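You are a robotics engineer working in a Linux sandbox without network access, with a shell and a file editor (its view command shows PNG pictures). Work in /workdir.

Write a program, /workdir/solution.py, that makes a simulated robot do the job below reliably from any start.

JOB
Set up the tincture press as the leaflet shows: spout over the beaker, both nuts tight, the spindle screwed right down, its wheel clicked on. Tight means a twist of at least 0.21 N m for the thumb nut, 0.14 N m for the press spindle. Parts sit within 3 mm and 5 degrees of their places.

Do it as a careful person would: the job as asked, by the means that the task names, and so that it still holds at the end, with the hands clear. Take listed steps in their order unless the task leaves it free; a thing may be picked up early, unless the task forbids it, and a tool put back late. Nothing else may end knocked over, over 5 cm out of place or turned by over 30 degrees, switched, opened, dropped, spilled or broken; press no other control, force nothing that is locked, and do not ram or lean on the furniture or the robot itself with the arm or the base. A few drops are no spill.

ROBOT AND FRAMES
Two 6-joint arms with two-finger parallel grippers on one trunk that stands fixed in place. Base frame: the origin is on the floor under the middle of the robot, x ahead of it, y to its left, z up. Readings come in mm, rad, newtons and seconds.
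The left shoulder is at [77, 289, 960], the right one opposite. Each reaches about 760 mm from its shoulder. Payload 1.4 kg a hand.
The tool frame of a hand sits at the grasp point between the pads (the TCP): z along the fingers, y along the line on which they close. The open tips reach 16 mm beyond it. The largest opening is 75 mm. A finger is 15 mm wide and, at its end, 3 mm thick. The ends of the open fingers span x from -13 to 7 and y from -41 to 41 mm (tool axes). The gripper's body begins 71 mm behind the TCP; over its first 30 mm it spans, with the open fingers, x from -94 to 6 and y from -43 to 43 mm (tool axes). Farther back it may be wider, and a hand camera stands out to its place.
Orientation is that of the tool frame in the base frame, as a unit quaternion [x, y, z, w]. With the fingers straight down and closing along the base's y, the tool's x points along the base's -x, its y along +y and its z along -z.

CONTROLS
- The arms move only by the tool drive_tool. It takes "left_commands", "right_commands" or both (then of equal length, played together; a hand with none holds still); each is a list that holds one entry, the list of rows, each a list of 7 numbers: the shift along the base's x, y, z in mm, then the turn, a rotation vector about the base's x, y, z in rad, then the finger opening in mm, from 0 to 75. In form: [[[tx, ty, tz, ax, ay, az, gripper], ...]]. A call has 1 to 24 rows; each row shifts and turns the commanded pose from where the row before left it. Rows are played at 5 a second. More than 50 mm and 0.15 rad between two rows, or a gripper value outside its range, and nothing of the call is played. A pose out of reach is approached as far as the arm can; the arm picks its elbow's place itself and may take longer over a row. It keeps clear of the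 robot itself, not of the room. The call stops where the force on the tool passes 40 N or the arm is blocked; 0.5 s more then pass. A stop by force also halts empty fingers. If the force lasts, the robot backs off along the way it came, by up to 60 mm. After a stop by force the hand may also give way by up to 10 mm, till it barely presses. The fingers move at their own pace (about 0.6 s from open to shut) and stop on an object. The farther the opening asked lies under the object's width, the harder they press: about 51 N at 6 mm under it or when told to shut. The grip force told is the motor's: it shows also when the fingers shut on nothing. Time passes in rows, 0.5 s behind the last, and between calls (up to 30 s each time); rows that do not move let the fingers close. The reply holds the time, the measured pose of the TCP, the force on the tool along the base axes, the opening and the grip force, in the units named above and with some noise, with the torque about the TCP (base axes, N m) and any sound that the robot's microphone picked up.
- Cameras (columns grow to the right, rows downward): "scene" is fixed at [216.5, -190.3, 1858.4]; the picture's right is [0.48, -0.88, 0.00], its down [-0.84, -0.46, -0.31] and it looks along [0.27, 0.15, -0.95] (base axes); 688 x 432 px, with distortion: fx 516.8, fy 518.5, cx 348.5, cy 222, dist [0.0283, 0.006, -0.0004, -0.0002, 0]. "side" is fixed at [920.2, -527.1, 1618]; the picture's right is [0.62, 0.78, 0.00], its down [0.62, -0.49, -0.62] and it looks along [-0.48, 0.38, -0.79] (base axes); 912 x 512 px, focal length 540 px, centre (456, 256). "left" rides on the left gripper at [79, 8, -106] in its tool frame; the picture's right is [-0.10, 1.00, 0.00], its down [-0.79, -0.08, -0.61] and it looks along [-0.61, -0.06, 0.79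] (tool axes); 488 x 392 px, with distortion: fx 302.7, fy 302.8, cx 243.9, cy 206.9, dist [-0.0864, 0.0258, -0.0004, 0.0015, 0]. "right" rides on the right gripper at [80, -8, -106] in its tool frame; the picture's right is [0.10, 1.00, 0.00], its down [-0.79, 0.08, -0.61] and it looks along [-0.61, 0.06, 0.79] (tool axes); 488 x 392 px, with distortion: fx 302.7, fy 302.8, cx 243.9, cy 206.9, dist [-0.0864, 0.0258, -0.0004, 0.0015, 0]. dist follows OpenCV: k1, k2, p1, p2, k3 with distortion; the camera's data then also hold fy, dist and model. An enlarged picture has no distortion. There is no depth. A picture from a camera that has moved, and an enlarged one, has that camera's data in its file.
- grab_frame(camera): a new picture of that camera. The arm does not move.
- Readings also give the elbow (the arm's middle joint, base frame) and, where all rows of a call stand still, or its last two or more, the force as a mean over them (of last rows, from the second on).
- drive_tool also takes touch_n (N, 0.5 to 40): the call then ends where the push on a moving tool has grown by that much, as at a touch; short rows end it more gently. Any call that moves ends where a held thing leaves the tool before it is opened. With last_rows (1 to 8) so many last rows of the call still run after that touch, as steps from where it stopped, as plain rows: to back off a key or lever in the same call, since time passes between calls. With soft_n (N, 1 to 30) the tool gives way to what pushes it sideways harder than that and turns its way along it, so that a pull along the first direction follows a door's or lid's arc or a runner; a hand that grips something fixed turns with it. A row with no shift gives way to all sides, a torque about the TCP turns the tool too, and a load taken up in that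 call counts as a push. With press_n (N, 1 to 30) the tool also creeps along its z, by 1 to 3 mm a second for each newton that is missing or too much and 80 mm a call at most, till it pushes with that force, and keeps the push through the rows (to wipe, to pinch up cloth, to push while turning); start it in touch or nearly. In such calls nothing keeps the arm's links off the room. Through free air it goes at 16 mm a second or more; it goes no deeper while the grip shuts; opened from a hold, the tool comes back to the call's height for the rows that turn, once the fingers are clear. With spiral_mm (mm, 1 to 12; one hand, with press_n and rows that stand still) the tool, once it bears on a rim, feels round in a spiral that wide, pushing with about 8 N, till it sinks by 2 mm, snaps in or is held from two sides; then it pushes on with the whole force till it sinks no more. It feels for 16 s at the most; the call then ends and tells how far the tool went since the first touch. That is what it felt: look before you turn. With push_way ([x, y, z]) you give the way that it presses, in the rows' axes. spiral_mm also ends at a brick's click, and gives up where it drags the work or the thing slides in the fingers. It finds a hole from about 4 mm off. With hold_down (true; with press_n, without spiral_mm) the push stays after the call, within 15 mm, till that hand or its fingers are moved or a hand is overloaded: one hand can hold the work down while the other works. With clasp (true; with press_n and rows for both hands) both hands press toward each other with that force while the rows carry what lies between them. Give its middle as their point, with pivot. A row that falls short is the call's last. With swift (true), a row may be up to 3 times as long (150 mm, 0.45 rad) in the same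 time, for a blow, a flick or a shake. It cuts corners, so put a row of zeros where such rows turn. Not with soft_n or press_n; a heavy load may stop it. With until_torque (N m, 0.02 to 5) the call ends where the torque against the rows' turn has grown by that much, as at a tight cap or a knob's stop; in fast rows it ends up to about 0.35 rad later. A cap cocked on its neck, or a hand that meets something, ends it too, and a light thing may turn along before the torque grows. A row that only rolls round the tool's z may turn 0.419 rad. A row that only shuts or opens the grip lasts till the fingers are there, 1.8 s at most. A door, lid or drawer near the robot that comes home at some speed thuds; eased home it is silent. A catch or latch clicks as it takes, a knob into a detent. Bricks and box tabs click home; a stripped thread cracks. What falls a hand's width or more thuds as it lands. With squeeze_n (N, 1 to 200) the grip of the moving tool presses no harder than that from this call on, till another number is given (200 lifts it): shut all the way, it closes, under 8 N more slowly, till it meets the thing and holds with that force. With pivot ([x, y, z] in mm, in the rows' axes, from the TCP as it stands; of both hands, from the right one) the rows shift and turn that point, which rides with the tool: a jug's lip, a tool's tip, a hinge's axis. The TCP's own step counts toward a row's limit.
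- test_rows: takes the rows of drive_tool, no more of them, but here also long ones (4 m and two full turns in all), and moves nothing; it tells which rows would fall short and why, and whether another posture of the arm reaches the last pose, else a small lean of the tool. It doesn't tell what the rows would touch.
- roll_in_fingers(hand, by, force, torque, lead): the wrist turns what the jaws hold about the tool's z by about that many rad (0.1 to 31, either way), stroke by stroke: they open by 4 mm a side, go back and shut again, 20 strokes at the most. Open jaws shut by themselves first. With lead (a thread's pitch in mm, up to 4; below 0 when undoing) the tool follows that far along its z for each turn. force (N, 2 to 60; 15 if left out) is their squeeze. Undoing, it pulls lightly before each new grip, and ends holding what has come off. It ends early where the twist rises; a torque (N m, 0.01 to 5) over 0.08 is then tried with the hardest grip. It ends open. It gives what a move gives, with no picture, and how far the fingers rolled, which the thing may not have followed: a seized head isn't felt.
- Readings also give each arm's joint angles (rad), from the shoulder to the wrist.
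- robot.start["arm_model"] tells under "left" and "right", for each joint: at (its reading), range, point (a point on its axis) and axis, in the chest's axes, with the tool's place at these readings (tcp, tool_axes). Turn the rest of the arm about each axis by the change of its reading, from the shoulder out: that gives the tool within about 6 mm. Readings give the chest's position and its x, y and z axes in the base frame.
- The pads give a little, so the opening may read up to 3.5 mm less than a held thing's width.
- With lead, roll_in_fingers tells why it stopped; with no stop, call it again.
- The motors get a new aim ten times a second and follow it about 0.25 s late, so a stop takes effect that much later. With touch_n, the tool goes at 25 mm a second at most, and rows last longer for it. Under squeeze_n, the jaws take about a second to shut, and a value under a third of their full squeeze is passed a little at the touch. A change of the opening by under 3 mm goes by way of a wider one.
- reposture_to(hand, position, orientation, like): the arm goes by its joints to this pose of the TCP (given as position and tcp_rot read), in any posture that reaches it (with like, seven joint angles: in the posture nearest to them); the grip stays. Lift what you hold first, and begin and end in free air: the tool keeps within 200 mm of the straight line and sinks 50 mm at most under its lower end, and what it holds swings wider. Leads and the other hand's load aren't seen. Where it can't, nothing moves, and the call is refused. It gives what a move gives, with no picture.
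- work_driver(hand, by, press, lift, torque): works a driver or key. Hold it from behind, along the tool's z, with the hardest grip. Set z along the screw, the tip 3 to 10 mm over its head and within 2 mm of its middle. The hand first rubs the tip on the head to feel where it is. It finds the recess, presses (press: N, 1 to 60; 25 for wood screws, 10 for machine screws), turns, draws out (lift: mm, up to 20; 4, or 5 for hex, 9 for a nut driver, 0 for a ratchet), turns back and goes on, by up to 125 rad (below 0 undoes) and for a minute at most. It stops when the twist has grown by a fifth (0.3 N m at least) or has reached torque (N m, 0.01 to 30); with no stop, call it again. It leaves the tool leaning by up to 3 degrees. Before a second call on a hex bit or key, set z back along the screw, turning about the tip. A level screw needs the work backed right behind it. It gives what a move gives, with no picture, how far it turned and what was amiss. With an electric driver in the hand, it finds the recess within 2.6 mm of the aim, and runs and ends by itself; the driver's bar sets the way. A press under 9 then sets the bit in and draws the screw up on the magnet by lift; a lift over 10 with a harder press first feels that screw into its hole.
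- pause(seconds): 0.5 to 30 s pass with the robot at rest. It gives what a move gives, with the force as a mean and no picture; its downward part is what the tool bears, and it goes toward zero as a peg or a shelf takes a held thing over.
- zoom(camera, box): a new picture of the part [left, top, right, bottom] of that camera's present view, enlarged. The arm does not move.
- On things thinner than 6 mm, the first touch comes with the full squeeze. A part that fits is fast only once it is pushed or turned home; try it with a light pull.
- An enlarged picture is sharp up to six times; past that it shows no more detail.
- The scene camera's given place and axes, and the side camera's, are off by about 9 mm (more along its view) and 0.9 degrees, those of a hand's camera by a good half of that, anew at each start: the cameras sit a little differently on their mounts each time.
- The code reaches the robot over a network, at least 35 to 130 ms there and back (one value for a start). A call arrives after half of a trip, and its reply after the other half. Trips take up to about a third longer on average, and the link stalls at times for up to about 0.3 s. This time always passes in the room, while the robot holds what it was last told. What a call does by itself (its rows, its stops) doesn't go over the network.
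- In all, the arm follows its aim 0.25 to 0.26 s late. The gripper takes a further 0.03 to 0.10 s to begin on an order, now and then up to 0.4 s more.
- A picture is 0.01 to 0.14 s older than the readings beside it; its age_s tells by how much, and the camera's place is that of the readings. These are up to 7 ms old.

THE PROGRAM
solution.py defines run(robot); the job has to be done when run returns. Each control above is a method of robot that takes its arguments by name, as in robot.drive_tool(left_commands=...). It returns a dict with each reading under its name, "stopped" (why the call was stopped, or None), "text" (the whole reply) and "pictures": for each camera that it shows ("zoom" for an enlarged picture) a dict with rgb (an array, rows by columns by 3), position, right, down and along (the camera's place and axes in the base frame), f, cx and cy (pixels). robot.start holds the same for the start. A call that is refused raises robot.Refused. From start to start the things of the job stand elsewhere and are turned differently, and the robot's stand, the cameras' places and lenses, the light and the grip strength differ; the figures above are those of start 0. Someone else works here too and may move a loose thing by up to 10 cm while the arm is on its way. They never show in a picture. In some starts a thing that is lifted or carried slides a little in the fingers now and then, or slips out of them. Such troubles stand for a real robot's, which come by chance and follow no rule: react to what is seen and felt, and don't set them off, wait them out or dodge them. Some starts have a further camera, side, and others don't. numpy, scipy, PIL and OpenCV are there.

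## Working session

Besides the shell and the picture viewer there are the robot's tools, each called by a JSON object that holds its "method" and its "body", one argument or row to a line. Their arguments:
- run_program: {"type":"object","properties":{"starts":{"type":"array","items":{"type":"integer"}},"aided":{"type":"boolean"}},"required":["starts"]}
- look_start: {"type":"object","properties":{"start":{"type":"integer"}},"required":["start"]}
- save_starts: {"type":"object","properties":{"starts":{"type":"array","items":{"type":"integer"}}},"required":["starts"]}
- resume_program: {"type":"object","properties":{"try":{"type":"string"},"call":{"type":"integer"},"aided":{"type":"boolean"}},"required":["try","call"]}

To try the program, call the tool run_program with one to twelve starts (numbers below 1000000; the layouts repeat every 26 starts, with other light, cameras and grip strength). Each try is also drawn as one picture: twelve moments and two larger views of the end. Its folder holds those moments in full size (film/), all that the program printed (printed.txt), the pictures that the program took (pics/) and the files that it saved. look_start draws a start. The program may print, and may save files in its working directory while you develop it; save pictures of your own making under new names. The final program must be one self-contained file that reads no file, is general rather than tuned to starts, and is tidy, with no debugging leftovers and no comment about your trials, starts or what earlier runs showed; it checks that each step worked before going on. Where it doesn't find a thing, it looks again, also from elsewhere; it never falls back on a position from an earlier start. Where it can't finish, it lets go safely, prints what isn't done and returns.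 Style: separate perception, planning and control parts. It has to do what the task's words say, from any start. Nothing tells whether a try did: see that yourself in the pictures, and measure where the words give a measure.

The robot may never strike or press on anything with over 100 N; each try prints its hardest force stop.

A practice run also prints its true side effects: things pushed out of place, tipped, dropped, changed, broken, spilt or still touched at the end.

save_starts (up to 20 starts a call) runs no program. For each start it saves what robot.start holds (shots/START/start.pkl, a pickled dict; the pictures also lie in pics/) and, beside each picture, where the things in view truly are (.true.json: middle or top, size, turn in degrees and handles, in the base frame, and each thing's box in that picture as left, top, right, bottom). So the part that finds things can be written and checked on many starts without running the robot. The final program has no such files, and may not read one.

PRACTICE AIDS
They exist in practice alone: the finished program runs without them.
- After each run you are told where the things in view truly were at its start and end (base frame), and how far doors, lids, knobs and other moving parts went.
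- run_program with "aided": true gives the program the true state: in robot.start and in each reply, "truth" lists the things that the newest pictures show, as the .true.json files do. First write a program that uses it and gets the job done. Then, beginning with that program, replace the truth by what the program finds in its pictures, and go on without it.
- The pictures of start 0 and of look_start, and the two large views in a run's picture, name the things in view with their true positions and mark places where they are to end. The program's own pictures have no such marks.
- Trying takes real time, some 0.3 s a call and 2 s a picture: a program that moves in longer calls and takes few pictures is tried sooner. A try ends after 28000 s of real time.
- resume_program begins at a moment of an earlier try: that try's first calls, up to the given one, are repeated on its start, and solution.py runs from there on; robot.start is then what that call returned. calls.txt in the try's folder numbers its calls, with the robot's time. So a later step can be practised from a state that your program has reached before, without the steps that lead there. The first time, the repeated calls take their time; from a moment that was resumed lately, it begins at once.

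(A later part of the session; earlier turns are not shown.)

```bash
cd /workdir; sed -n 1,300p src/50_plan.py
```

```text
# ======================================================================================
# Planning: clearance, paths, grasps
# ======================================================================================

TRUNK = Thing('trunk', np.eye(4))
TRUNK_HULLS = [box_corners(*TRUNK.shape.boxes[0]), box_corners((-95, -35, 850), (-25, 35, 1520)),
               box_corners((-70, -75, 1440), (40, 75, 1520))]
FAR = 50.0


def clearance(things, centres, radii, floor_grace=0.0):
    """Least gap (FAR at most) between each set of balls and the things or the table."""
    radii = np.broadcast_to(radii, centres.shape[:-1])
    gaps = centres[..., 2] - radii - TABLE + floor_grace
    for thing in things:
        near = norm(centres - thing.middle, axis=-1) < thing.shape.radius + radii + FAR
        if near.any():
            gap = thing.shape.distance(apply(inverse(thing.pose), centres[near])) - radii[near]
            gaps[near] = np.minimum(gaps[near], gap + floor_grace * (thing.kind == 'board'))
    return np.minimum(gaps.min(-1), FAR)


def arm_clearance(model, q, things, opening, load=None, floor_grace=0.0):
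    """Clearance of the hand, the forearm and a load (a thing in tool axes) for an array of joint angles."""
    balls = hand_balls(opening)
    if load is not None:
        points = apply(load.pose, load.shape.creases(8.0)[0])
        balls = np.vstack([balls, np.c_[points, np.ones(len(points))]])
    centres, radii = model.balls(q)
    centres = np.concatenate([apply(model.tool(q), balls[:, :3]), centres], -2)
    return clearance(things, centres, np.r_[balls[:, 3], radii], floor_grace)


JOINT_SWEEP = np.array([450.0, 450.0, 350.0, 250.0, 200.0, 110.0])


def sweep(a, b):
    """A measure of the way between two postures, roughly in mm."""
    return norm((a - b) * JOINT_SWEEP, axis=-1)


def via_postures(model, start, goal):
    """Postures over, between and behind two others, through which a path may lead."""
    vias = []
    for q in (start, (start + goal) / 2, goal):
        tool = model.tool(q)
        inward = (place(model.root) - place(tool)) * [1, 1, 0]
        for rise, pull in itertools.product((0, 30, 60, 110, 170, 240), (0, 50, 120)):
            vias.append(model.joints(shift(*(rise * UP + pull * inward / norm(inward))) @ tool))
        for rise, back in itertools.product((0, 40), (40, 90)):
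            vias.append(model.joints(shift(z=rise) @ tool @ shift(z=-back)))
        for posture in ((-0.2, 1.7, 1.3), (0.1, 1.2, 1.2), (-0.5, 1.6, 1.3), (-0.2, 1.3, 1.0)):
            vias.append(np.r_[q[0], posture, np.pi / 2, q[5]])
    vias = np.array(vias)
    return vias[model.room(vias) > 0.03]


def plan_path(model, start, goal, gap_of, margin):
    """Joint angles to pass on the way to goal, so that gap_of stays over margin, or failing that over less."""
    ends = np.array([start, goal])
    end_places, end_gaps = place(model.tool(ends)), gap_of(ends)
    nodes = np.vstack([ends, via_postures(model, start, goal)])
    lengths = sweep(nodes[:, None], nodes) + 30

    @cache
    def kept(first, last):
        """The margin that the straight way between two nodes keeps; near the two ends less is asked."""
        a, b = nodes[first], nodes[last]
        q = a + (b - a) * np.linspace(0, 1, 2 + int(sweep(a, b) / 14))[:, None]
        away = norm(place(model.tool(q))[:, None] - end_places, axis=-1)
        gaps = gap_of(q)
        return gaps[gaps < (end_gaps - 2 + 0.2 * np.maximum(away - 15, 0)).min(1)].min(initial=FAR)

    if kept(0, 1) >= margin:
        return [goal]
    node_gaps = gap_of(nodes)
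    for least in (margin, margin * 0.6, 8.0, 4.0):
        usable = {1, *np.flatnonzero(node_gaps >= min(least, end_gaps.min() + 3))}
        queue, done = [(0.0, 0.0, 0, ())], set()
        while queue:
            _, length, node, route = heapq.heappop(queue)
            if node in done or (route and kept(route[-1], node) < least):
                continue
            if node == 1:
                return list(nodes[[*route[1:], 1]])
            done.add(node)
            for other in usable - done:
                total = length + lengths[node, other]
                heapq.heappush(queue, (total + lengths[other, 1] * (other != 1), total, other, (*route, node)))
    raise Setback('there is no free way for the arm')


def view_postures(model, target, things):
    """Free postures in which the hand's camera has a point in view, over the fingers."""
    away = target - place(model.root)
    yaw, roll, tilt, distance = np.random.default_rng(0).uniform((-1.5, -0.5, -0.2, 230), (1.5, 0.5, 1.1, 380),
                                                                 (3000, 4)).T
    tools = spin('z', np.arctan2(-away[1], -away[0]) + yaw) @ spin('x', roll) @ spin('y', np.pi + tilt)
    tools[:, :3, 3] = target - place(tools @ model.mount @ shift(0, -0.3 * distance, distance))
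    q = model.joints(tools)
    q = q[model.room(q) > 0.12][:300]
    return q[arm_clearance(model, q, things, 75) >= FAR - 5] if len(q) else q


def plan_view(models, target, things):
    """(side, posture) for the steepest look at a point on the table from not too near; or None."""
    views = [(side, q) for side, model in models.items() for q in view_postures(model, target, things)]

    def steepness(view):
        line = place(models[view[0]].tool(view[1]) @ models[view[0]].mount) - target
        return line[2] / norm(line) + norm(line) / 2000

    return max(views, key=steepness, default=None)


def plan_base_views(model, base, things, count):
    """Postures from which to look at the base, chosen so that they tell the most about the arm's errors."""
    q = view_postures(model, place(base @ SIGHT_POINT), things)
    if not len(q):
        return []
    load, slack = model.load(q), np.random.default_rng(0).choice([-1.0, 1.0], q.shape)
    seen = q, load, slack, inverse(model.tool(q + model.bias(load, slack)) @ model.mount) @ base
    columns = [sighting_errors(model.with_error(model.error + 0.01 * step), base, *seen) for step in FITTED]
    columns += [sighting_errors(model, base @ step, *seen) for step in (shift(x=0.25), shift(y=0.25), spin('z', 0.001))]
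    jacobians = np.stack(columns, -1) * 100
    gains = np.swapaxes(jacobians, 1, 2) @ jacobians
    known, chosen = np.eye(len(columns)), []
    for _ in range(min(count, len(q))):
        chosen.append(np.linalg.slogdet(known + gains)[1].argmax())
        known += gains[chosen[-1]]
    return list(q[chosen])


class Grip:
    """A way to hold a part: the tool's poses in the part's frame (alike by symmetry), and the width held."""

    def __init__(self, tools, width, cost):
        self.tools, self.width, self.cost = tools, width, cost


def symmetries(kind):
    return yaws(24 if SHAPES[kind].symmetric else 2 if kind == 'bar' else 1)


def pinch(depth, tilt):
    """The tool over a frame whose y is the closing line, with the pads' middle at depth below it."""
    return shift(z=-depth) @ spin('y', np.pi + tilt) @ shift(0.42 * depth - 2, 0, depth - FINGERTIP)


# For round parts: width, upper end of the zone to be held, and depth of the pads' middle below that.
ROUND_GRIPS = {'beaker': (44, 42, 8), 'strainer': (47, 23, 4), 'basket': (58, 56, 8), 'pouch': (47, 44, 7),
               'ram': (21.6, 34, 8), 'sleeve': (19.8, 58, 9), 'nut': (29.6, 16, 5.5), 'spindle': (27.4, 56.8, 5.5),
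               'wheel': (55, 20, 5)}
TILTS = 0, 12, 24, 34, 45, -15, -30
FAR_TILTS = TILTS + (-45, -58)
ALL_TILTS = FAR_TILTS + (55, 65, -70) + tuple(sign * tilt for tilt in range(80, 181, 14) for sign in (1, -1))


@cache
def grips(kind, tilts=TILTS):
    """The ways to hold a part that the hand's shape allows, with the hand at these tilts (degrees) to it."""
    if kind in ROUND_GRIPS:
        width, top, depth = ROUND_GRIPS[kind]
        sites = [(shift(z=top), depth, width, 0.0)]
    elif kind == 'bar':
        sites = [(shift(z=BAR_TOP), 5.5, 30, 0.0), (shift(z=BAR_TOP), 3.5, 30, 5.0)]
    else:
        sites = [(shift(0, -56, 22.2) @ spin('z', turn), 6, 18.6, 0.0) for turn in (np.pi / 2, -np.pi / 2)]
        sites += [(spin('z', np.radians(where)) @ shift(0, 41.25, 23) @ spin('z', turn), 5, 1.5, 2.0)
                  for where in (-105, -90, -75, -15, 0, 15, 75, 90, 105) for turn in (0, np.pi)]
    found = []
    for (site, depth, width, cost), tilt in itertools.product(sites, np.radians(tilts)):
        tool = site @ pinch(depth - 1.3 * (width < 5 and tilt < -0.3), tilt)
        balls = hand_balls(width + 10)
        if (SHAPES[kind].distance(apply(tool, balls[:, :3])) - balls[:, 3]).min() > 1:
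            found.append(Grip(symmetries(kind) @ tool, width, cost))
    if kind == 'bar' and tilts != TILTS:
        found += [Grip(symmetries(kind) @ bush_pinch(turn, tilt), 26, 8.0)
                  for turn in np.radians((60, 90, 120)) for tilt in np.radians((-20, -35, -48))]
    return found


def bush_pinch(turn, tilt):
    """The tool with the front corners of its fingertips down on the bar, on either side of the bush."""
    return shift(z=BAR_TOP + 1) @ spin('z', turn) @ spin('y', np.pi + tilt) @ shift(-4.5, 0, 0.5 - FINGERTIP)


def stance_costs(model, tools, things, opening, backs, strict=True):
    """Cost of bringing the tool to each pose along a straight way (infinite where it can't be done).

    backs holds the shift from each pose to the beginning of its way. A strict plan keeps some room
    in hand for what is measured later.
    """
    backs = np.broadcast_to(backs, tools[:, :3, 3].shape)
    q = model.joints(np.stack([shift(*(backs * part).T) @ tools for part in (0, 0.25, 0.55, 1)], 1))
    room = model.room(q).min(1)
    costs = np.full(len(tools), np.inf)
    ok = room > (0.05 if strict else 0.015)
    if ok.any():
        gap = arm_clearance(model, q[ok], things, opening, floor_grace=4.0).min(1)
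        posture = 25 * np.maximum(0.2 - room[ok], 0) + 0.3 * q[ok, 0, 5] ** 2 + (q[ok, 0, 4] - np.pi / 2) ** 2
        costs[ok] = np.where(gap > (1.5 if strict else -1), posture + 30 / np.maximum(gap, 1), np.inf)
    return costs


class Pick:
    """A grasp on a part where it stands: the tool in the part's frame, the way back from it, the opening."""

    def __init__(self, grip, tool, back, opening, cost):
        self.grip, self.tool, self.back, self.opening, self.cost = grip, tool, back, opening, cost


def best_pick(model, part, grip, things, near=None):
    """The cheapest way to take the part with this grip, if possible turned like the tool pose near; or None."""
    tools, best = part.pose @ grip.tools, None
    detours = 0.0 if near is None else 12 * norm(as_vector(inverse(near) @ tools)[:, :3], axis=1)
    upward, axial = np.tile(UP, (len(tools), 1)), -tools[:, :3, 2]
    for way, way_cost in ((upward, 0.0), (axial, 0.5)):
        backs = way * 45 / np.maximum(way[:, 2:], 0.6)
        for spare, spare_cost in ((18, 0.0), (9, 4.0)):
            opening = min(grip.width + spare, 75.0)
            costs = stance_costs(model, tools, things, opening, backs, near is None) + way_cost + spare_cost + detours
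            k = costs.argmin()
            if costs[k] < (best.cost if best else np.inf):
                best = Pick(grip, grip.tools[k], backs[k], opening, costs[k])
            if best and best.cost < way_cost + 6:
                return best
    return best


RELEASE_SPARE = 9.0


def best_put(model, kind, tool_in_part, width, goal, rise, things, strict=True):
    """The cheapest of the part's like poses at goal, reached from rise mm above: (cost, pose)."""
    poses = goal @ symmetries(kind)
    costs = stance_costs(model, poses @ tool_in_part, things, min(width + RELEASE_SPARE, 75), rise * UP, strict)
    return costs.min(), poses[costs.argmin()]


def best_stroke(model, tool_in_part, width, goal, rise, things):
    """The longest clockwise turn that the hand can give a part at goal: (pose at its beginning, angle)."""
    step = 2 * np.pi / 48
    poses = goal @ spin('z', -step * np.arange(48))
    free = stance_costs(model, poses @ tool_in_part, things, min(width + RELEASE_SPARE, 75), rise * UP) < np.inf
    lengths = [np.argmin(np.r_[np.roll(free, -first), False]) for first in range(48)]
    first, length = int(np.argmax(lengths)), max(lengths) - 1
    spare = max(0, length - 24) // 2
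    return poses[(first + spare) % 48], max(0, min(length, 24)) * step


class Step:
    """One part's place on the base, and how it gets there.

    entry: how far above its seat the part meets what it goes into; release: how far above its seat
    it is let go; torque and pitch: what makes it tight and its thread, if it is screwed.
    """

    def __init__(self, name, kind, seat, entry, release=0.0, torque=0.0, pitch=0.0):
        self.name, self.kind, self.seat = name, kind, shift(*seat)
        self.entry, self.release, self.torque, self.pitch = entry, release, torque, pitch


STEPS = [Step('beaker in its ring', 'beaker', (0, RING_Y, BEAKER_SEAT), 3.5),
         Step('strainer on the beaker', 'strainer', (0, RING_Y, 41.4), 14.6),
         Step('pan on the pedestal', 'pan', (0, POST_Y, PAN_SEAT), 5),
         Step('basket in the pan', 'basket', (0, POST_Y, 80), 10),
         Step('pouch in the basket', 'pouch', (0, POST_Y, 80), 56, release=31),
         Step('ram on the pouch', 'ram', (0, POST_Y, 124), 12),
         Step('first sleeve on its post', 'sleeve', (POST_X, POST_Y, SHOULDER), POST_TOP - SHOULDER),
         Step('second sleeve on its post', 'sleeve', (-POST_X, POST_Y, SHOULDER), POST_TOP - SHOULDER),
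         Step('bar on the posts', 'bar', (0, POST_Y, BAR_SEAT), POST_TOP - BAR_SEAT),
         Step('first nut tight', 'nut', (POST_X, POST_Y, BAR_SEAT + BAR_TOP), 11.4, torque=0.21, pitch=1.5),
         Step('second nut tight', 'nut', (-POST_X, POST_Y, BAR_SEAT + BAR_TOP), 11.4, torque=0.21, pitch=1.5),
         Step('spindle screwed down', 'spindle', (0, POST_Y, 158), 24.8, torque=0.14, pitch=2.0),
         Step('wheel clicked on', 'wheel', (0, POST_Y, 214.8), 10.2)]
HOVER = 12.0


def put_at(model, step, seat, tool_in_part, width, things, strict=True):
    """How the hand can do a step with this hold on the part: (cost, pose of the seated part, stroke's angle)."""
    goal, rise = shift(z=step.release) @ seat, step.entry - step.release + HOVER
    if step.torque:
        pose, stroke = best_stroke(model, tool_in_part, width, goal, rise, things)
        return (20 / stroke if stroke > (1.2 if strict else 0.8) else np.inf), pose, stroke
    cost, pose = best_put(model, step.kind, tool_in_part, width, goal, rise, things, strict)
    return cost, shift(z=-step.release) @ pose, 0.0


def finishing_grips(models, step, seat, things):
    """(cost, side, grip) for each way in which an arm can do a step."""
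    found = []
    for (side, model), grip in itertools.product(models.items(), grips(step.kind)):
        cost = put_at(model, step, seat, grip.tools[0], grip.width, things)[0]
        if cost < np.inf:
            found.append((cost + grip.cost + tilt_cost(grip.tools[0]), side, grip))
    return cheapest_first(found)


def cheapest_first(entries):
```

```bash
cd /workdir; sed -n 301,540p src/50_plan.py
```

```text
    return sorted(entries, key=lambda entry: entry[0])


def cheapest_pick(models, part, choices, things):
    """Of the choices (cost, side, grip), the one that is cheapest with its pick: (cost, side, pick) or None."""
    best = None
    for cost, side, grip in choices:
        if best and cost + 0.6 >= best[0]:
            break
        pick = best_pick(models[side], part, grip, things)
        if pick and (best is None or cost + pick.cost < best[0]):
            best = cost + pick.cost, side, pick
    return best


FOOTPRINTS = {'bar': [(x, 0, 21) for x in range(-66, 67, 22)], 'pan': [(0, 0, 42), (0, -54, 16)]}


def free_places(part, things):
    """Level places on and between the boards with room for the part, as poses, and the gap round each."""
    usual = part.shape.spread if upright(part) else part.shape.radius
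    circles = np.array(FOOTPRINTS.get(part.kind, [(0, 0, usual)]), float)
    turns = yaws(1 if part.shape.symmetric else 12, 2 * np.pi / len(symmetries(part.kind)))
    frame = workplace(things)
    poses = (shift(*grid(frame, (-420, -150), (420, 250), 15).T)[:, None] @ turns).reshape(-1, 4, 4)
    centres, radii = apply(poses, circles * [1, 1, 0]), circles[:, 2]
    level = (abs(apply(inverse(frame), centres)[..., :2] - [0, 50]) + radii[:, None] < [440, 210]).all((1, 2))
    for board in (thing for thing in things if thing.kind == 'board'):
        inside = ([125, 160] - abs(apply(inverse(board.pose), centres)[..., :2])).min(-1)
        poses[inside[:, 0] > 0, 2, 3] = BOARD_TOP
        level &= (inside > 0.7 * radii + 6).all(1) | (inside < -radii - 12).all(1)
    poses, centres = poses[level], centres[level]
    others = [thing for thing in things if thing.kind != 'board']
    gaps = np.min([clearance(others, centres + height * UP, radii, np.inf) for height in (12, 40)], 0)
    return poses[gaps > 14], gaps[gaps > 14]


def possible_picks(models, part, tilts, things):
    """(cost, side, pick) for each way in which an arm can take the part where it is."""
    picks = [(side, best_pick(model, part, grip, things))
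             for side, model in models.items() for grip in grips(part.kind, tilts)]
    return cheapest_first((pick.cost + pick.grip.cost + tilt_cost(part.pose @ pick.tool), side, pick)
                          for side, pick in picks if pick)


def tilt_cost(tool):
    return 3 * (np.pi - lean(tool)) ** 2 + (tool[..., 2, 0] < -0.01)


def handy_places(models, sides, part, things, allowed=None):
    """(cost, pose) for places to set a part down within easy reach of these arms: the best first, each unlike."""
    poses, gaps = free_places(part, things)
    spots = place(poses)
    costs = 100 / gaps + norm(spots - part.middle, axis=1) / 400
    for side in sides:
        costs += (np.maximum(abs(norm((spots - place(models[side].root))[:, :2], axis=1) - 380) - 60, 0) / 60) ** 2
    if allowed and len(spots):
        costs[~allowed(spots)] = np.inf
    while costs.min(initial=np.inf) < np.inf:
        k = costs.argmin()
        yield costs[k], poses[k]
        costs[(norm(spots - spots[k], axis=1) < 50) & (abs(wrap(heading(poses) - heading(poses[k]))) < 0.1)] = np.inf


class Transfer:
    """Taking a part that has the pose start with a pick, and setting it down in the pose end."""

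    def __init__(self, cost, side, pick, start, end):
        self.cost, self.side, self.pick, self.start, self.end = cost, side, pick, start, end


def transfers(models, part, picks, sides, things, allowed=None):
    """Ways to set the part down upright where it is handy for these arms, the likeliest first."""
    tries = 20 if part.shape.symmetric else 120
    for _, (price, pose) in zip(range(tries), handy_places(models, sides, part, things, allowed)):
        cost, side, pick = cheapest_first(
            (cost + best_put(models[side], part.kind, pick.tool, pick.grip.width, pose, 20, things)[0], side, pick)
            for cost, side, pick in picks)[0]
        if cost < np.inf:
            yield Transfer(cost + price, side, pick, part.pose, pose)


def plan_regrasp(models, part, finishers, things, allowed=None, hops=2):
    """The first of up to so many transfers after which a finishing grip can take the part; or None."""
    picks, ways, stages = possible_picks(models, part, FAR_TILTS, things), [], []
    for picker, finisher in itertools.product(models, models):
        own = [entry for entry in picks if entry[1] == picker]
        if own and any(entry[1] == finisher for entry in finishers):
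            enough = len(ways) + (2 if part.shape.symmetric else 6)
            for way in transfers(models, part, own, (picker, finisher), things, allowed):
                second = cheapest_pick(models, Thing(part.kind, way.end), finishers, things)
                (ways if second else stages).append(way)
                way.cost += second[0] if second else 0
                if len(ways) == enough:
                    break
    if not ways and hops > 1:
        stages = sorted(stages, key=lambda way: way.cost)[:12]
        return next((way for way in stages if plan_regrasp(models, Thing(part.kind, way.end), finishers, things,
                                                           allowed, hops - 1)), None)
    return min(ways, key=lambda way: way.cost, default=None)


def turning_transfers(models, part, picks, angle, things):
    """Ways to set a part down so that it leans by angle, the cheapest first."""
    ways = []
    poses = resting_poses(part.kind, angle, yaws(24))
    poses = np.concatenate([poses, poses @ spin('z', np.pi)])
    for side, model in models.items():
        for _, (price, spot) in zip(range(3), handy_places(models, [side], part, things)):
            for cost, _, pick in (entry for entry in picks if entry[1] == side):
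                tools = spot @ poses @ pick.grip.tools[0]
                costs = stance_costs(model, tools, things, min(pick.grip.width + RELEASE_SPARE, 75), 20 * UP)
                costs += cost + price + tilt_cost(tools)
                ways += [Transfer(costs[k], side, pick, part.pose, spot @ poses[k])
                         for k in np.flatnonzero(costs < np.inf)]
    return sorted(ways, key=lambda way: way.cost)


def plan_righting(models, part, things, hops=2):
    """A transfer after which a fallen part is more upright, or lies so that it can be made so; or None.

    A squat part may be let go still leaning a little: it falls flat by itself.
    """
    variants = [part, reversed_part(part)] if part.kind in REVERSIBLE else [part]
    picks = [possible_picks(models, variant, ALL_TILTS, things) for variant in variants]
    present = lean(levelled(part))
    leeways = (0, 10, 20) if part.shape.height < 1.5 * part.shape.spread else (0,)

    def ways_to(angle):
        return sorted((way for variant, own in zip(variants, picks)
                       for way in turning_transfers(models, variant, own, angle, things)), key=lambda way: way.cost)

    for target, leeway in itertools.product(np.radians(RESTS[part.kind]), np.radians(leeways)):
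        if target < present - 0.1 and (ways := ways_to(target + leeway)):
            return ways[0]
    tried = []
    for way in ways_to(present) if hops > 1 else ():
        if len(tried) < 14 and all(norm(as_vector(inverse(pose) @ way.end) / ([0.6] * 3 + [90] * 3)) > 1
                                   for pose in tried):
            tried.append(way.end)
            if plan_righting(models, Thing(part.kind, way.end), things, hops - 1):
                return way
    return None


# ======================================================================================
# Planning: a better place for the base
# ======================================================================================

# Points of the base, and how far from a shoulder they may be for the hand to work there at ease.
WORK_POINTS = np.array([(POST_X, POST_Y, 0), (-POST_X, POST_Y, 0), (0, POST_Y, 0), (0, RING_Y, 0)])
EASY_REACH = np.array([435, 435, 405, 480])
PLATE_OUTLINE = np.array([(x, y, 6) for x in np.linspace(-88, 88, 9) for y in np.linspace(-69, 69, 7)
                          if abs(x) == 88 or abs(y) == 69])
TRAILING_LENGTH, NEAREST_TO_EDGE = 250.0, -200.0
POST_GRIP_HEIGHT, POST_OPENING = 82.0, 45.0


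def awkwardness(models, base):
    """How far outside easy reach the work on a base with this pose lies."""
    points = apply(base, WORK_POINTS)
    radii = np.array([norm((points - place(model.root))[..., :2], axis=-1) for model in models.values()])
    return (((np.maximum(radii - EASY_REACH, 0) + np.maximum(270 - radii, 0)) / 30) ** 2).min(0).sum(-1)


def trail(base, post, way, count=8):
    """The base's poses while one of its posts is pulled along a straight way: it swings in behind that post."""
    poses = [base]
    for _ in range(count):
        point = place(poses[-1], post)
        lead = (point - place(poses[-1])) * [1, 1, 0]
        turn = np.cross(lead / norm(lead), way / count) / TRAILING_LENGTH
        poses.append(shift(*way / count) @ turned_about(point, turn) @ poses[-1])
    return np.array(poses)


def plate_gaps(poses, thing):
    """The gap between a thing and the base's plate in each of the poses."""
    if thing.shape.radius > 150:
        points = apply(inverse(thing.pose) @ poses, PLATE_OUTLINE).reshape(-1, 3)
        return thing.shape.distance(points).reshape(len(poses), -1).min(1)
    beyond = abs(apply(inverse(poses) @ thing.pose, thing.shape.skin[::4])[..., :2]) - [88, 69]
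    return norm(np.maximum(beyond, 0), axis=-1).min(1)


def clear_of_plate(poses, margin, spots):
    beyond = abs(apply(inverse(poses), spots)[..., :2]) - [88, 69]
    return norm(np.maximum(beyond, 0), axis=-1).min(0) > margin


class Pull:
    """A way to drag the base: the tool's pose at a post, its shift, poses that the base may take, parts in its way."""

    def __init__(self, side, tool, post, way, poses, blockers):
        self.side, self.tool, self.post, self.way, self.poses, self.blockers = side, tool, post, way, poses, blockers
        self.back = -55 * tool[:3, 2] + 10 * UP
        self.end = poses[8] #DBG


def post_holds(models, base, post, way, things):
    """(cost, side, tool) of the best hold on a post for a pull, or None."""
    tools = np.concatenate([shift(*place(base.pose, post) + POST_GRIP_HEIGHT * UP) @ yaws(24)
                            @ spin('y', np.pi + tilt) @ shift(2, 0, -6) for tilt in np.radians((50, 62, -50, -62))])
    holds = []
    for side, model in models.items():
        costs = stance_costs(model, tools, things + [base], POST_OPENING, 10 * UP - 55 * tools[:, :3, 2])
        usable = np.flatnonzero(costs < np.inf)
        for share in (0.5, 1.0) if len(usable) else ():
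            costs[usable] += stance_costs(model, shift(*way * share) @ tools[usable], things, POST_OPENING,
                                          (25 * way / norm(way)) if share == 1 else -way / 2)
        holds.append((costs.min(), side, tools[costs.argmin()]))
    best = cheapest_first(holds)[0]
    return best if best[0] < np.inf else None


def plan_pull(models, base, things, parts):
    """The best pull that makes the base less awkward, or None; the parts may be cleared away for it."""
    fixed = [thing for thing in things if thing not in parts and thing is not base]
    to_workplace, present, pulls = inverse(workplace(things)), awkwardness(models, base.pose), []
    for post, length, turn in itertools.product(WORK_POINTS[:2], range(40, 221, 20), yaws(24)):
        way = length * turn[:3, 0]
        poses = trail(base.pose, post, way)
        cost = awkwardness(models, poses[-1])
        poses = np.concatenate([poses, [shift(*way / 2) @ base.pose, shift(*way) @ base.pose]])
        if cost > 0.7 * present or apply(to_workplace @ poses, PLATE_OUTLINE)[..., 1].min() < NEAREST_TO_EDGE:
            continue
        gaps = np.array([plate_gaps(poses, thing) for thing in fixed if thing.kind in ('board', 'leaflet')])
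        if (gaps.min(1) > np.minimum(14, gaps[:, 0] - 2)).all():
            blockers = [part for part in parts if (gap := plate_gaps(poses, part)).min() < min(20, gap[0] - 2)]
            pulls.append((cost + length / 100 + 1.5 * len(blockers), post, way, poses, blockers))
    best = None
    for attempt, (cost, post, way, poses, blockers) in enumerate(cheapest_first(pulls)):
        if attempt > 60 or (best and cost > best[0] - 1):
            break
        hold = post_holds(models, base, post, way, [thing for thing in things if thing not in (base, *blockers)])
        if hold and (best is None or cost + hold[0] / 4 < best[0]):
            best = cost + hold[0] / 4, Pull(hold[1], hold[2], post, way, poses, blockers)
```

```bash
cd /workdir; cat src/70_room.py; cat src/90_job.py
```

```text
# ======================================================================================
# Control: getting about and looking round
# ======================================================================================

PARKED = np.array([-2.2, -0.2, 1.65, 1.4, np.pi / 2, 0.0])
AHEAD = np.array([0.0, -0.2, 1.65, 1.4, np.pi / 2, 0.0])
WHOLE_TABLE = np.array([(x, y, TABLE) for x in (-100, 1050) for y in (-800, 900)])
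SEARCH_LOW, SEARCH_HIGH = (-560, -240), (560, 400)
MM = np.array([1e3, 1e3, 1e3, 1, 1, 1]) #DBG


class Room:
    """What is known of the things on the table, and the means to keep that up to date.

    press holds the base and the parts that are in their places; placed is a part that has been let go on
    the press but is not yet known to be right.
    """

    def __init__(self, robot):
        self.rig = Rig(robot)
        self.arms = self.rig.arms
        self.cameras = {name: given_camera_pose(robot.start['pictures'][name])
                        for name in ('scene', 'side') if name in robot.start['pictures']}
        self.aligned = set()
        self.things, self.press, self.placed = [], [], None
        self.sightings, self.stands, self.false_finds = [], [], []

    @property
    def models(self):
        return {side: arm.model for side, arm in self.arms.items()}

    @property
    def base(self):
        return self.press[0]

    @property
    def loose(self):
        return [thing for thing in self.things if thing.kind in RESTS and thing not in (*self.press, self.placed)]

    def missing(self):
        """The kinds of the parts whose places are not known."""
        return list((Counter(step.kind for step in STEPS) - Counter(thing.kind for thing in self.things)).elements())

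    def others(self, *left_out):
        return [thing for thing in self.things if thing not in left_out]

    def obstacles(self, *left_out):
        return self.others(*left_out) + [TRUNK]

    # ---- getting about

    def travel(self, arm, goal, opening=None, margin=22.0):
        """Takes the arm, with what it holds, round all things to the joint angles goal."""
        things = self.obstacles()
        arm.opening = arm.opening if opening is None else opening
        width = arm.width if arm.load else max(arm.opening, arm.width)
        if not np.isfinite(goal).all() or arm_clearance(arm.model, goal, things, arm.opening) < -3:
            raise Setback(f'the {arm.side} arm has no room where it is to go')
        path = plan_path(arm.model, arm.q, goal, lambda q: arm_clearance(arm.model, q, things, width, arm.load), margin)
        arm.follow(path, 32.0 if arm.load else 45.0)

    def swing(self, arm, posture=PARKED):
        """Brings the arm to a resting posture; parked, it is out of the other's way and out of the cameras' views."""
        for last_try in (False, False, True):
            try:
                if abs(arm.q - posture).max() > 0.2:
                    self.travel(arm, posture, margin=35.0)
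                return
            except Setback:
                if last_try:
                    raise
                arm.back_off()

    def use(self, side):
        self.swing(self.arms['left' if side == 'right' else 'right'])
        return self.arms[side]

    # ---- looking round

    def look(self, camera, pose, area):
        """A view from above on the points of area, joined from enlarged pictures, with the robot left blank."""
        whole = self.rig.lens(camera, pose)
        pixels = whole.pixels(area)
        low, high = np.clip([pixels.min(0) - 10, pixels.max(0) + 10], 0, whole.size)
        counts = np.ceil((high - low + 1) / whole.size * 0.9 * TOP_VIEW_SCALE / whole.scale(area.mean(0))).astype(int)
        magnification = 0.93 * (whole.size * counts / (high - low + 1)).min()
        tiles = [self.rig.zoom(camera, low + (high - low) * (np.array(tile) + 0.5) / counts, magnification)
                 for tile in np.ndindex(*counts)]
        picture = top_view(tiles, pose, area)
        for hull in TRUNK_HULLS + [hull for arm in self.arms.values() for hull in arm.model.hulls(arm.q, arm.width)]:
            picture.blank_out(hull)
        return picture

    def fixed_views(self, area):
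        """(camera, picture) for the fixed cameras, with the arms first aside and then ahead."""
        for posture, camera in itertools.product((PARKED, AHEAD), self.cameras):
            for arm in self.arms.values():
                self.swing(arm, posture)
            yield camera, self.look(camera, self.cameras[camera], area)

    def views(self):
        """(picture, part of the table) for views of the workplace from ever other places, at last from the hands."""
        frame = workplace(self.things)
        corners = apply(frame, box_corners((*SEARCH_LOW, 0), (*SEARCH_HIGH, 70)))
        for camera, picture in self.fixed_views(corners):
            if camera not in self.aligned:
                self.move_camera(camera, picture, align_camera(picture, self.others(*self.loose)))
            yield picture, (frame, SEARCH_LOW, SEARCH_HIGH)
        for spot in grid(np.eye(4), SEARCH_LOW, SEARCH_HIGH, 300):
            view = plan_view(self.models, place(frame, spot), self.obstacles())
            if view:
                arm, low, high = self.use(view[0]), spot[:2] - 180, spot[:2] + 180
                self.travel(arm, view[1], 75, margin=40)
                corners = apply(frame, box_corners((*low, 0), (*high, 0)))
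                yield self.look(arm.side, arm.tool @ arm.model.mount, corners), (frame, low, high)

    def move_camera(self, camera, picture, move):
        D.p('camera', camera, as_vector(inverse(picture.pose) @ move @ picture.pose) * MM) #DBG
        picture.move_camera(move)
        self.cameras[camera] = move @ self.cameras[camera]
        self.aligned.add(camera)

    def plausible(self, part):
        """Whether a find is within reach, and has not twice turned out to be nothing."""
        reach = min(norm((part.middle - place(model.root))[:2]) for model in self.models.values())
        return reach < 780 and sum(other.kind == part.kind and norm(other.middle - part.middle) < 15
                                   for other in self.false_finds) < 2

    def add_parts(self, picture, area):
        found = find_parts(picture, self.missing(), self.things, area, self.plausible)
        D.found(self, picture, found) #DBG
        self.things += found

    def survey(self):
        """The first look: finds the base, the boards, the leaflet and such parts as are in sight."""
        for camera, picture in self.fixed_views(WHOLE_TABLE):
            try:
                base, move = find_base(picture)
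                self.move_camera(camera, picture, move)
                fixed = find_boards(picture, base)
            except Setback:
                self.aligned.clear()
                continue
            frame = workplace(fixed)
            self.things, self.press = [base, *fixed, find_leaflet(picture, frame)[1]], [base]
            return self.add_parts(picture, (frame, SEARCH_LOW, SEARCH_HIGH))
        raise Setback('the base and the boards are not in sight')

    def search(self, press_moved=False):
        """Checks that the known things are still there, and looks for the missing parts till all are found."""
        for count, (picture, area) in enumerate(self.views()):
            if count == 0:
                self.check_parts(picture)
                self.check_press(picture, press_moved)
            if self.missing():
                self.add_parts(picture, area)
            if not self.missing():
                return
        self.false_finds.clear()

    def check_parts(self, picture):
        for part in self.loose:
            if picture.sees(part) and not self.perched(part):
                score, thing = locate(picture, part, self.others(part), 10)
                score += likeness(picture, thing, self.things)
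                D.p('check', part.kind, score, thing.middle - part.middle) #DBG
                if score < 0.33:
                    self.things.remove(part)

    def check_press(self, picture, press_moved):
        """If the press has moved, it is measured anew by both hands."""
        group = self.press + [self.placed] * bool(self.placed)
        move, score = refind(picture, self.press, 130, 0.8)
        change = as_vector(inverse(self.base.pose) @ move @ self.base.pose)
        D.p('check press', score, change * MM, D.pic('press', picture.halved, moved(group, move))) #DBG
        if score > 0.3 and (press_moved or norm(change[3:]) > 8 or abs(change[2]) > 0.05):
            self.shift_press(move)
            self.add_stand()
            for side in self.arms:
                self.sight_base_from_views(side, 2)

    def perched(self, part):
        """Whether a part lies on the press and not on the table."""
        return part.middle[2] - place(rest(part, self.things), part.shape.middle)[2] > 9

    # ---- calibration

    def add_stand(self):
        self.stands.append((*place(self.base.pose)[:2], heading(self.base.pose)))

    def shift_press(self, move):
        for thing in self.press + [self.placed] * bool(self.placed):
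            thing.pose = move @ thing.pose

    def calibrate_mount(self, arm):
        """Measures where the hand's camera sits, from pictures of the fingers; tells whether that worked."""
        pictures, openings = [], []
        for opening in (30, 75):
            arm.set_fingers(opening)
            picture = arm.picture(place(arm.tool), 45)
            picture.pose, picture.mount = arm.model.mount, None
            pictures.append(picture)
            openings.append(arm.width)
        mount, score = measure_mount(pictures, openings)
        D.p('mount', arm.side, score, as_vector(inverse(arm.model.mount) @ mount) * MM) #DBG
        if score > 0.45:
            arm.model.mount = mount
        return score > 0.45

    def sight_base(self, arm):
        """Measures the base with the hand's camera and calibrates anew; tells whether the base was found."""
        reach = (70, 40, 25)[min(2, sum(sighting[0] == arm.side for sighting in self.sightings))]
        picture = arm.picture(place(self.base.pose @ SIGHT_POINT), 110 + reach)
        hiders = self.others(*self.press)
        found = moved(self.press, slide_search(picture, self.press, reach, hiders)[0])
        move, score = fit([picture], found, found[0].pose @ SIGHT_POINT, [0.1] * 3 + [20] * 3, hiders,
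                          (8, 6, 6, 4, 4, 2.5, 1.5, 1.2))
        D.p('sight', arm.side, score, as_vector(inverse(self.base.pose) @ move @ found[0].pose) * MM, D.pic('sight', picture, moved(found, move), hiders)) #DBG
        if score < 0.3:
            return False
        seen = inverse(picture.pose) @ move @ found[0].pose
        self.sightings.append((arm.side, len(self.stands) - 1, arm.read, arm.torques, arm.slack, seen))
        models, stands = calibrate(self.models, self.sightings, self.stands)
        for side, model in models.items():
            self.arms[side].model = model
        self.shift_press(on_table(*stands[-1]) @ inverse(self.base.pose))
        return True

    def sight_base_from_views(self, side, count):
        """Looks at the base from so many places, and from spare ones where that fails; returns how often it worked."""
        arm, seen = self.use(side), 0
        views = plan_base_views(arm.model, self.base.pose, self.obstacles(), count + 4)
        views, spares = views[:count], views[count:]
        while views:
            view = views.pop(int(sweep(np.array(views), arm.q).argmin()))
            with suppress(Setback):
                self.travel(arm, view, 75, margin=40)
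                seen += self.sight_base(arm)
            if spares and seen + len(views) < count:
                views.append(spares.pop(0))
        return seen

    def calibrate_arms(self):
        """Calibrates both arms on the base, and carries the correction of its place over to all that was seen."""
        self.add_stand()
        supposed = self.base.pose
        for side, arm in self.arms.items():
            for posture in (arm.q, AHEAD, PARKED):
                self.swing(arm, posture)
                if self.calibrate_mount(arm):
                    break
            if self.sight_base_from_views(side, 7) < 4:
                raise Setback(f'the {side} camera does not find the base')
            D.p('cal', side, np.round(arm.model.error * np.r_[[1e3] * 18, MM, MM, 1, 1, 1], 1).tolist(), place(self.base.pose), np.degrees(heading(self.base.pose))) #DBG
        move = self.base.pose @ inverse(supposed)
        for thing in self.others(self.base):
            thing.pose = move @ thing.pose
        for camera in self.aligned:
            self.cameras[camera] = move @ self.cameras[camera]


# ======================================================================================
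# Control: the job
# ======================================================================================

class Job(Skills):
    """Goes through the leaflet's steps; after a setback it puts things in order, looks round and tries again."""

    def __init__(self, robot):
        super().__init__(robot)
        self.done, self.last_choice, self.failures = [], None, Counter()

    def work(self):
        self.survey()
        self.calibrate_arms()
        if self.missing():
            self.search()
        D.save(self, 'surveyed') #DBG
        with suppress(Setback):
            self.persist(None, self.bring_base_near)
        D.save(self, 'base') #DBG
        for step in STEPS:
            self.persist(step, partial(self.do, step))
            self.done.append(step)
            D.step_done(self, step) #DBG

    def persist(self, step, action):
        for attempts_left in range(7, -1, -1):
            try:
                return action()
            except Setback as setback:
                D.p('SETBACK', setback) #DBG
                if not attempts_left:
                    raise
                self.failures[self.last_choice] += 1
                with suppress(Setback):
                    self.recover(step)

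    def recover(self, step):
        """Empties the hands and brings what is known of the table up to date."""
        seat = step and self.seat(step)
        at_seat = step and any(norm(place(arm.tool) - place(seat)) < 110 and norm((place(arm.tool) - place(seat))[:2]) < 45
                               for arm in self.arms.values())
        self.free_hands()
        if at_seat and self.placed is None and step.kind in self.missing() and not self.failures[step]:
            self.failures[step] += 1
            self.placed = Thing(step.kind, shift(z=step.entry * bool(step.torque)) @ seat)
            self.things.append(self.placed)
        self.search()

    def free_hands(self):
        for arm in self.arms.values():
            for _ in range(3):
                if arm.load:
                    with suppress(Setback):
                        self.put_aside(arm)
            if arm.load:
                self.let_go(arm, arm.held.pose)
            if arm.opening < 5:
                arm.set_fingers(arm.width + 16)
            if arm_clearance(arm.model, arm.q, self.obstacles(), arm.opening) < 15:
                arm.back_off()

    def put_aside(self, arm):
        """Lifts the load clear of the press and sets it down wherever there is room."""
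        above = TABLE + POST_TOP + HOVER - place(arm.held.pose)[2]
        if above > 0 and arm.load.kind in ('sleeve', 'bar', 'pouch') and norm(arm.held.middle - self.base.middle) < 150:
            arm.move(shift(z=above) @ arm.tool, 8.0)
        self.check_load(arm, self.close_up(arm, arm.held), loose=True)
        part, things = arm.held, self.obstacles()
        for angle, (_, spot) in itertools.product(np.radians(RESTS[part.kind]), itertools.islice(
                handy_places(self.models, [arm.side], part, things), 40)):
            poses = spot @ resting_poses(part.kind, angle, yaws(12)) if angle else [spot]
            for pose in poses:
                if best_put(arm.model, part.kind, inverse(arm.load.pose), arm.grip.width, pose, 20, things)[0] < np.inf:
                    return self.set_down(arm, pose)

    def bring_base_near(self):
        """Drags the base to where the arms can work on it at ease."""
        for pulls_left in range(8, 0, -1):
            if awkwardness(self.models, self.base.pose) < (3.0 if pulls_left == 8 else 4.5):
                return
            pull = plan_pull(self.models, self.base, self.obstacles(), self.loose)
            if pull is None:
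                return
            for part in pull.blockers:
                self.clear_away(part, partial(clear_of_plate, pull.poses, part.shape.spread + 45))
            if not pull.blockers:
                self.drag(pull)
                self.search(press_moved=True)

    def seat(self, step):
        return self.base.pose @ step.seat

    def finishers(self, step, things):
        """The grips that can do a step; those that have failed before come later."""
        return cheapest_first((cost + 3 * self.failures[side, grip], side, grip)
                              for cost, side, grip in finishing_grips(self.models, step, self.seat(step), things))

    def part_for(self, step):
        if not any(part.kind == step.kind for part in self.loose):
            raise Setback(f'the {step.kind} is not in sight')
        return min((part for part in self.loose if part.kind == step.kind),
                   key=lambda part: norm(part.middle - place(self.seat(step))) + 500 * (not upright(part)))

    def fetch(self, step):
        """Takes a part in a grip that can do the step, first setting it down elsewhere or making room if need be."""
        for _ in range(6):
            part = self.part_for(step)
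            things = self.obstacles(part)
            finishers = self.finishers(step, things)
            direct = cheapest_pick(self.models, part, finishers, things)
            if direct:
                self.last_choice = direct[1], direct[2].grip
                return self.take(direct[1], part, direct[2])
            way = (plan_regrasp(self.models, part, finishers, things)
                   or not upright(part) and plan_righting(self.models, part, things))
            if way:
                self.transfer(part, way)
            else:
                self.make_room(part.middle if finishers else place(self.seat(step)), part)
        raise Setback(f'there is no way to take the {step.kind}')

    def make_room(self, point, part):
        """Moves away the loose part nearest to a point where the hand has no room."""
        near = [other for other in self.loose if other is not part and norm((other.middle - point)[:2]) < 150]
        if not near:
            self.things.remove(part)
            self.false_finds.append(part)
            raise Setback(f'the {part.kind} is out of reach')
        self.clear_away(min(near, key=lambda other: norm(other.middle - point)),
                        lambda spots: norm((spots - point)[:, :2], axis=1) > 170)

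    def put_on(self, step):
        """Fetches a part and lets it go in its seat, or started on its thread."""
        arm = self.fetch(step)
        hold = inverse(arm.load.pose)
        cost, pose, stroke = put_at(arm.model, step, self.seat(step), hold, arm.grip.width, self.obstacles(), False)
        D.p('bring', cost, stroke) #DBG
        if cost == np.inf:
            raise Setback(f'the {step.kind} cannot be put on as it is held')
        self.travel(arm, arm.model.joints(shift(z=step.entry + HOVER) @ pose @ hold))
        height = 0.0
        if step.torque:
            height = self.start_thread(arm, step, pose, stroke)
        elif step.kind == 'wheel':
            self.click_on(arm, step, pose)
        else:
            self.insert(arm, step, pose)
        self.placed = self.let_go(arm, shift(z=height) @ pose)
        arm.back_off()
        return arm, pose

    def return_to(self, step):
        """Brings an open hand over the placed part: (arm, grip, pose of the seated part, stroke's angle)."""
        things = self.obstacles(self.placed)
        finishers = self.finishers(step, things)
        if not finishers:
            raise Setback(f'the {step.kind} cannot be reached on the press')
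        _, side, grip = finishers[0]
        arm, self.last_choice = self.use(side), (side, grip)
        _, pose, stroke = put_at(arm.model, step, self.seat(step), grip.tools[0], grip.width, things)
        height = place(self.placed.pose)[2] - place(pose)[2]
        self.travel(arm, arm.model.joints(shift(z=max(height + 24, step.entry)) @ pose @ grip.tools[0]), grip.width + 16)
        return arm, grip, pose, stroke

    def do(self, step):
        fresh = self.placed is None
        if fresh:
            arm, pose = self.put_on(step)
        if step.torque or not fresh:
            arm, grip, pose, stroke = self.return_to(step)
        if step.torque:
            self.screw_down(arm, step, grip, pose, stroke)
            arm.back_off()
            pose = self.placed.pose #DBG
        if not sits(step.kind, self.sight_placed(arm, pose)[0], slack=D.slack):
            self.placed = None
            raise Setback(f'the {step.kind} does not sit right')
        self.placed.pose = pose
        self.press.append(self.placed)
        self.placed = None

    def finish(self):
        """Leaves the hands empty and clear, and tells what is not done."""
        with suppress(Setback):
            self.free_hands()
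        for arm in self.arms.values():
            with suppress(Setback):
                self.swing(arm)
        undone = [step.name for step in STEPS if step not in self.done]
        print('Not done: ' + ', '.join(undone) if undone else 'The press is set up.')


def run(robot):
    job = Job(robot)
    try:
        job.work()
    except Setback as setback:
        print(f'Giving up: {setback}.')
    finally:
        job.finish()
```

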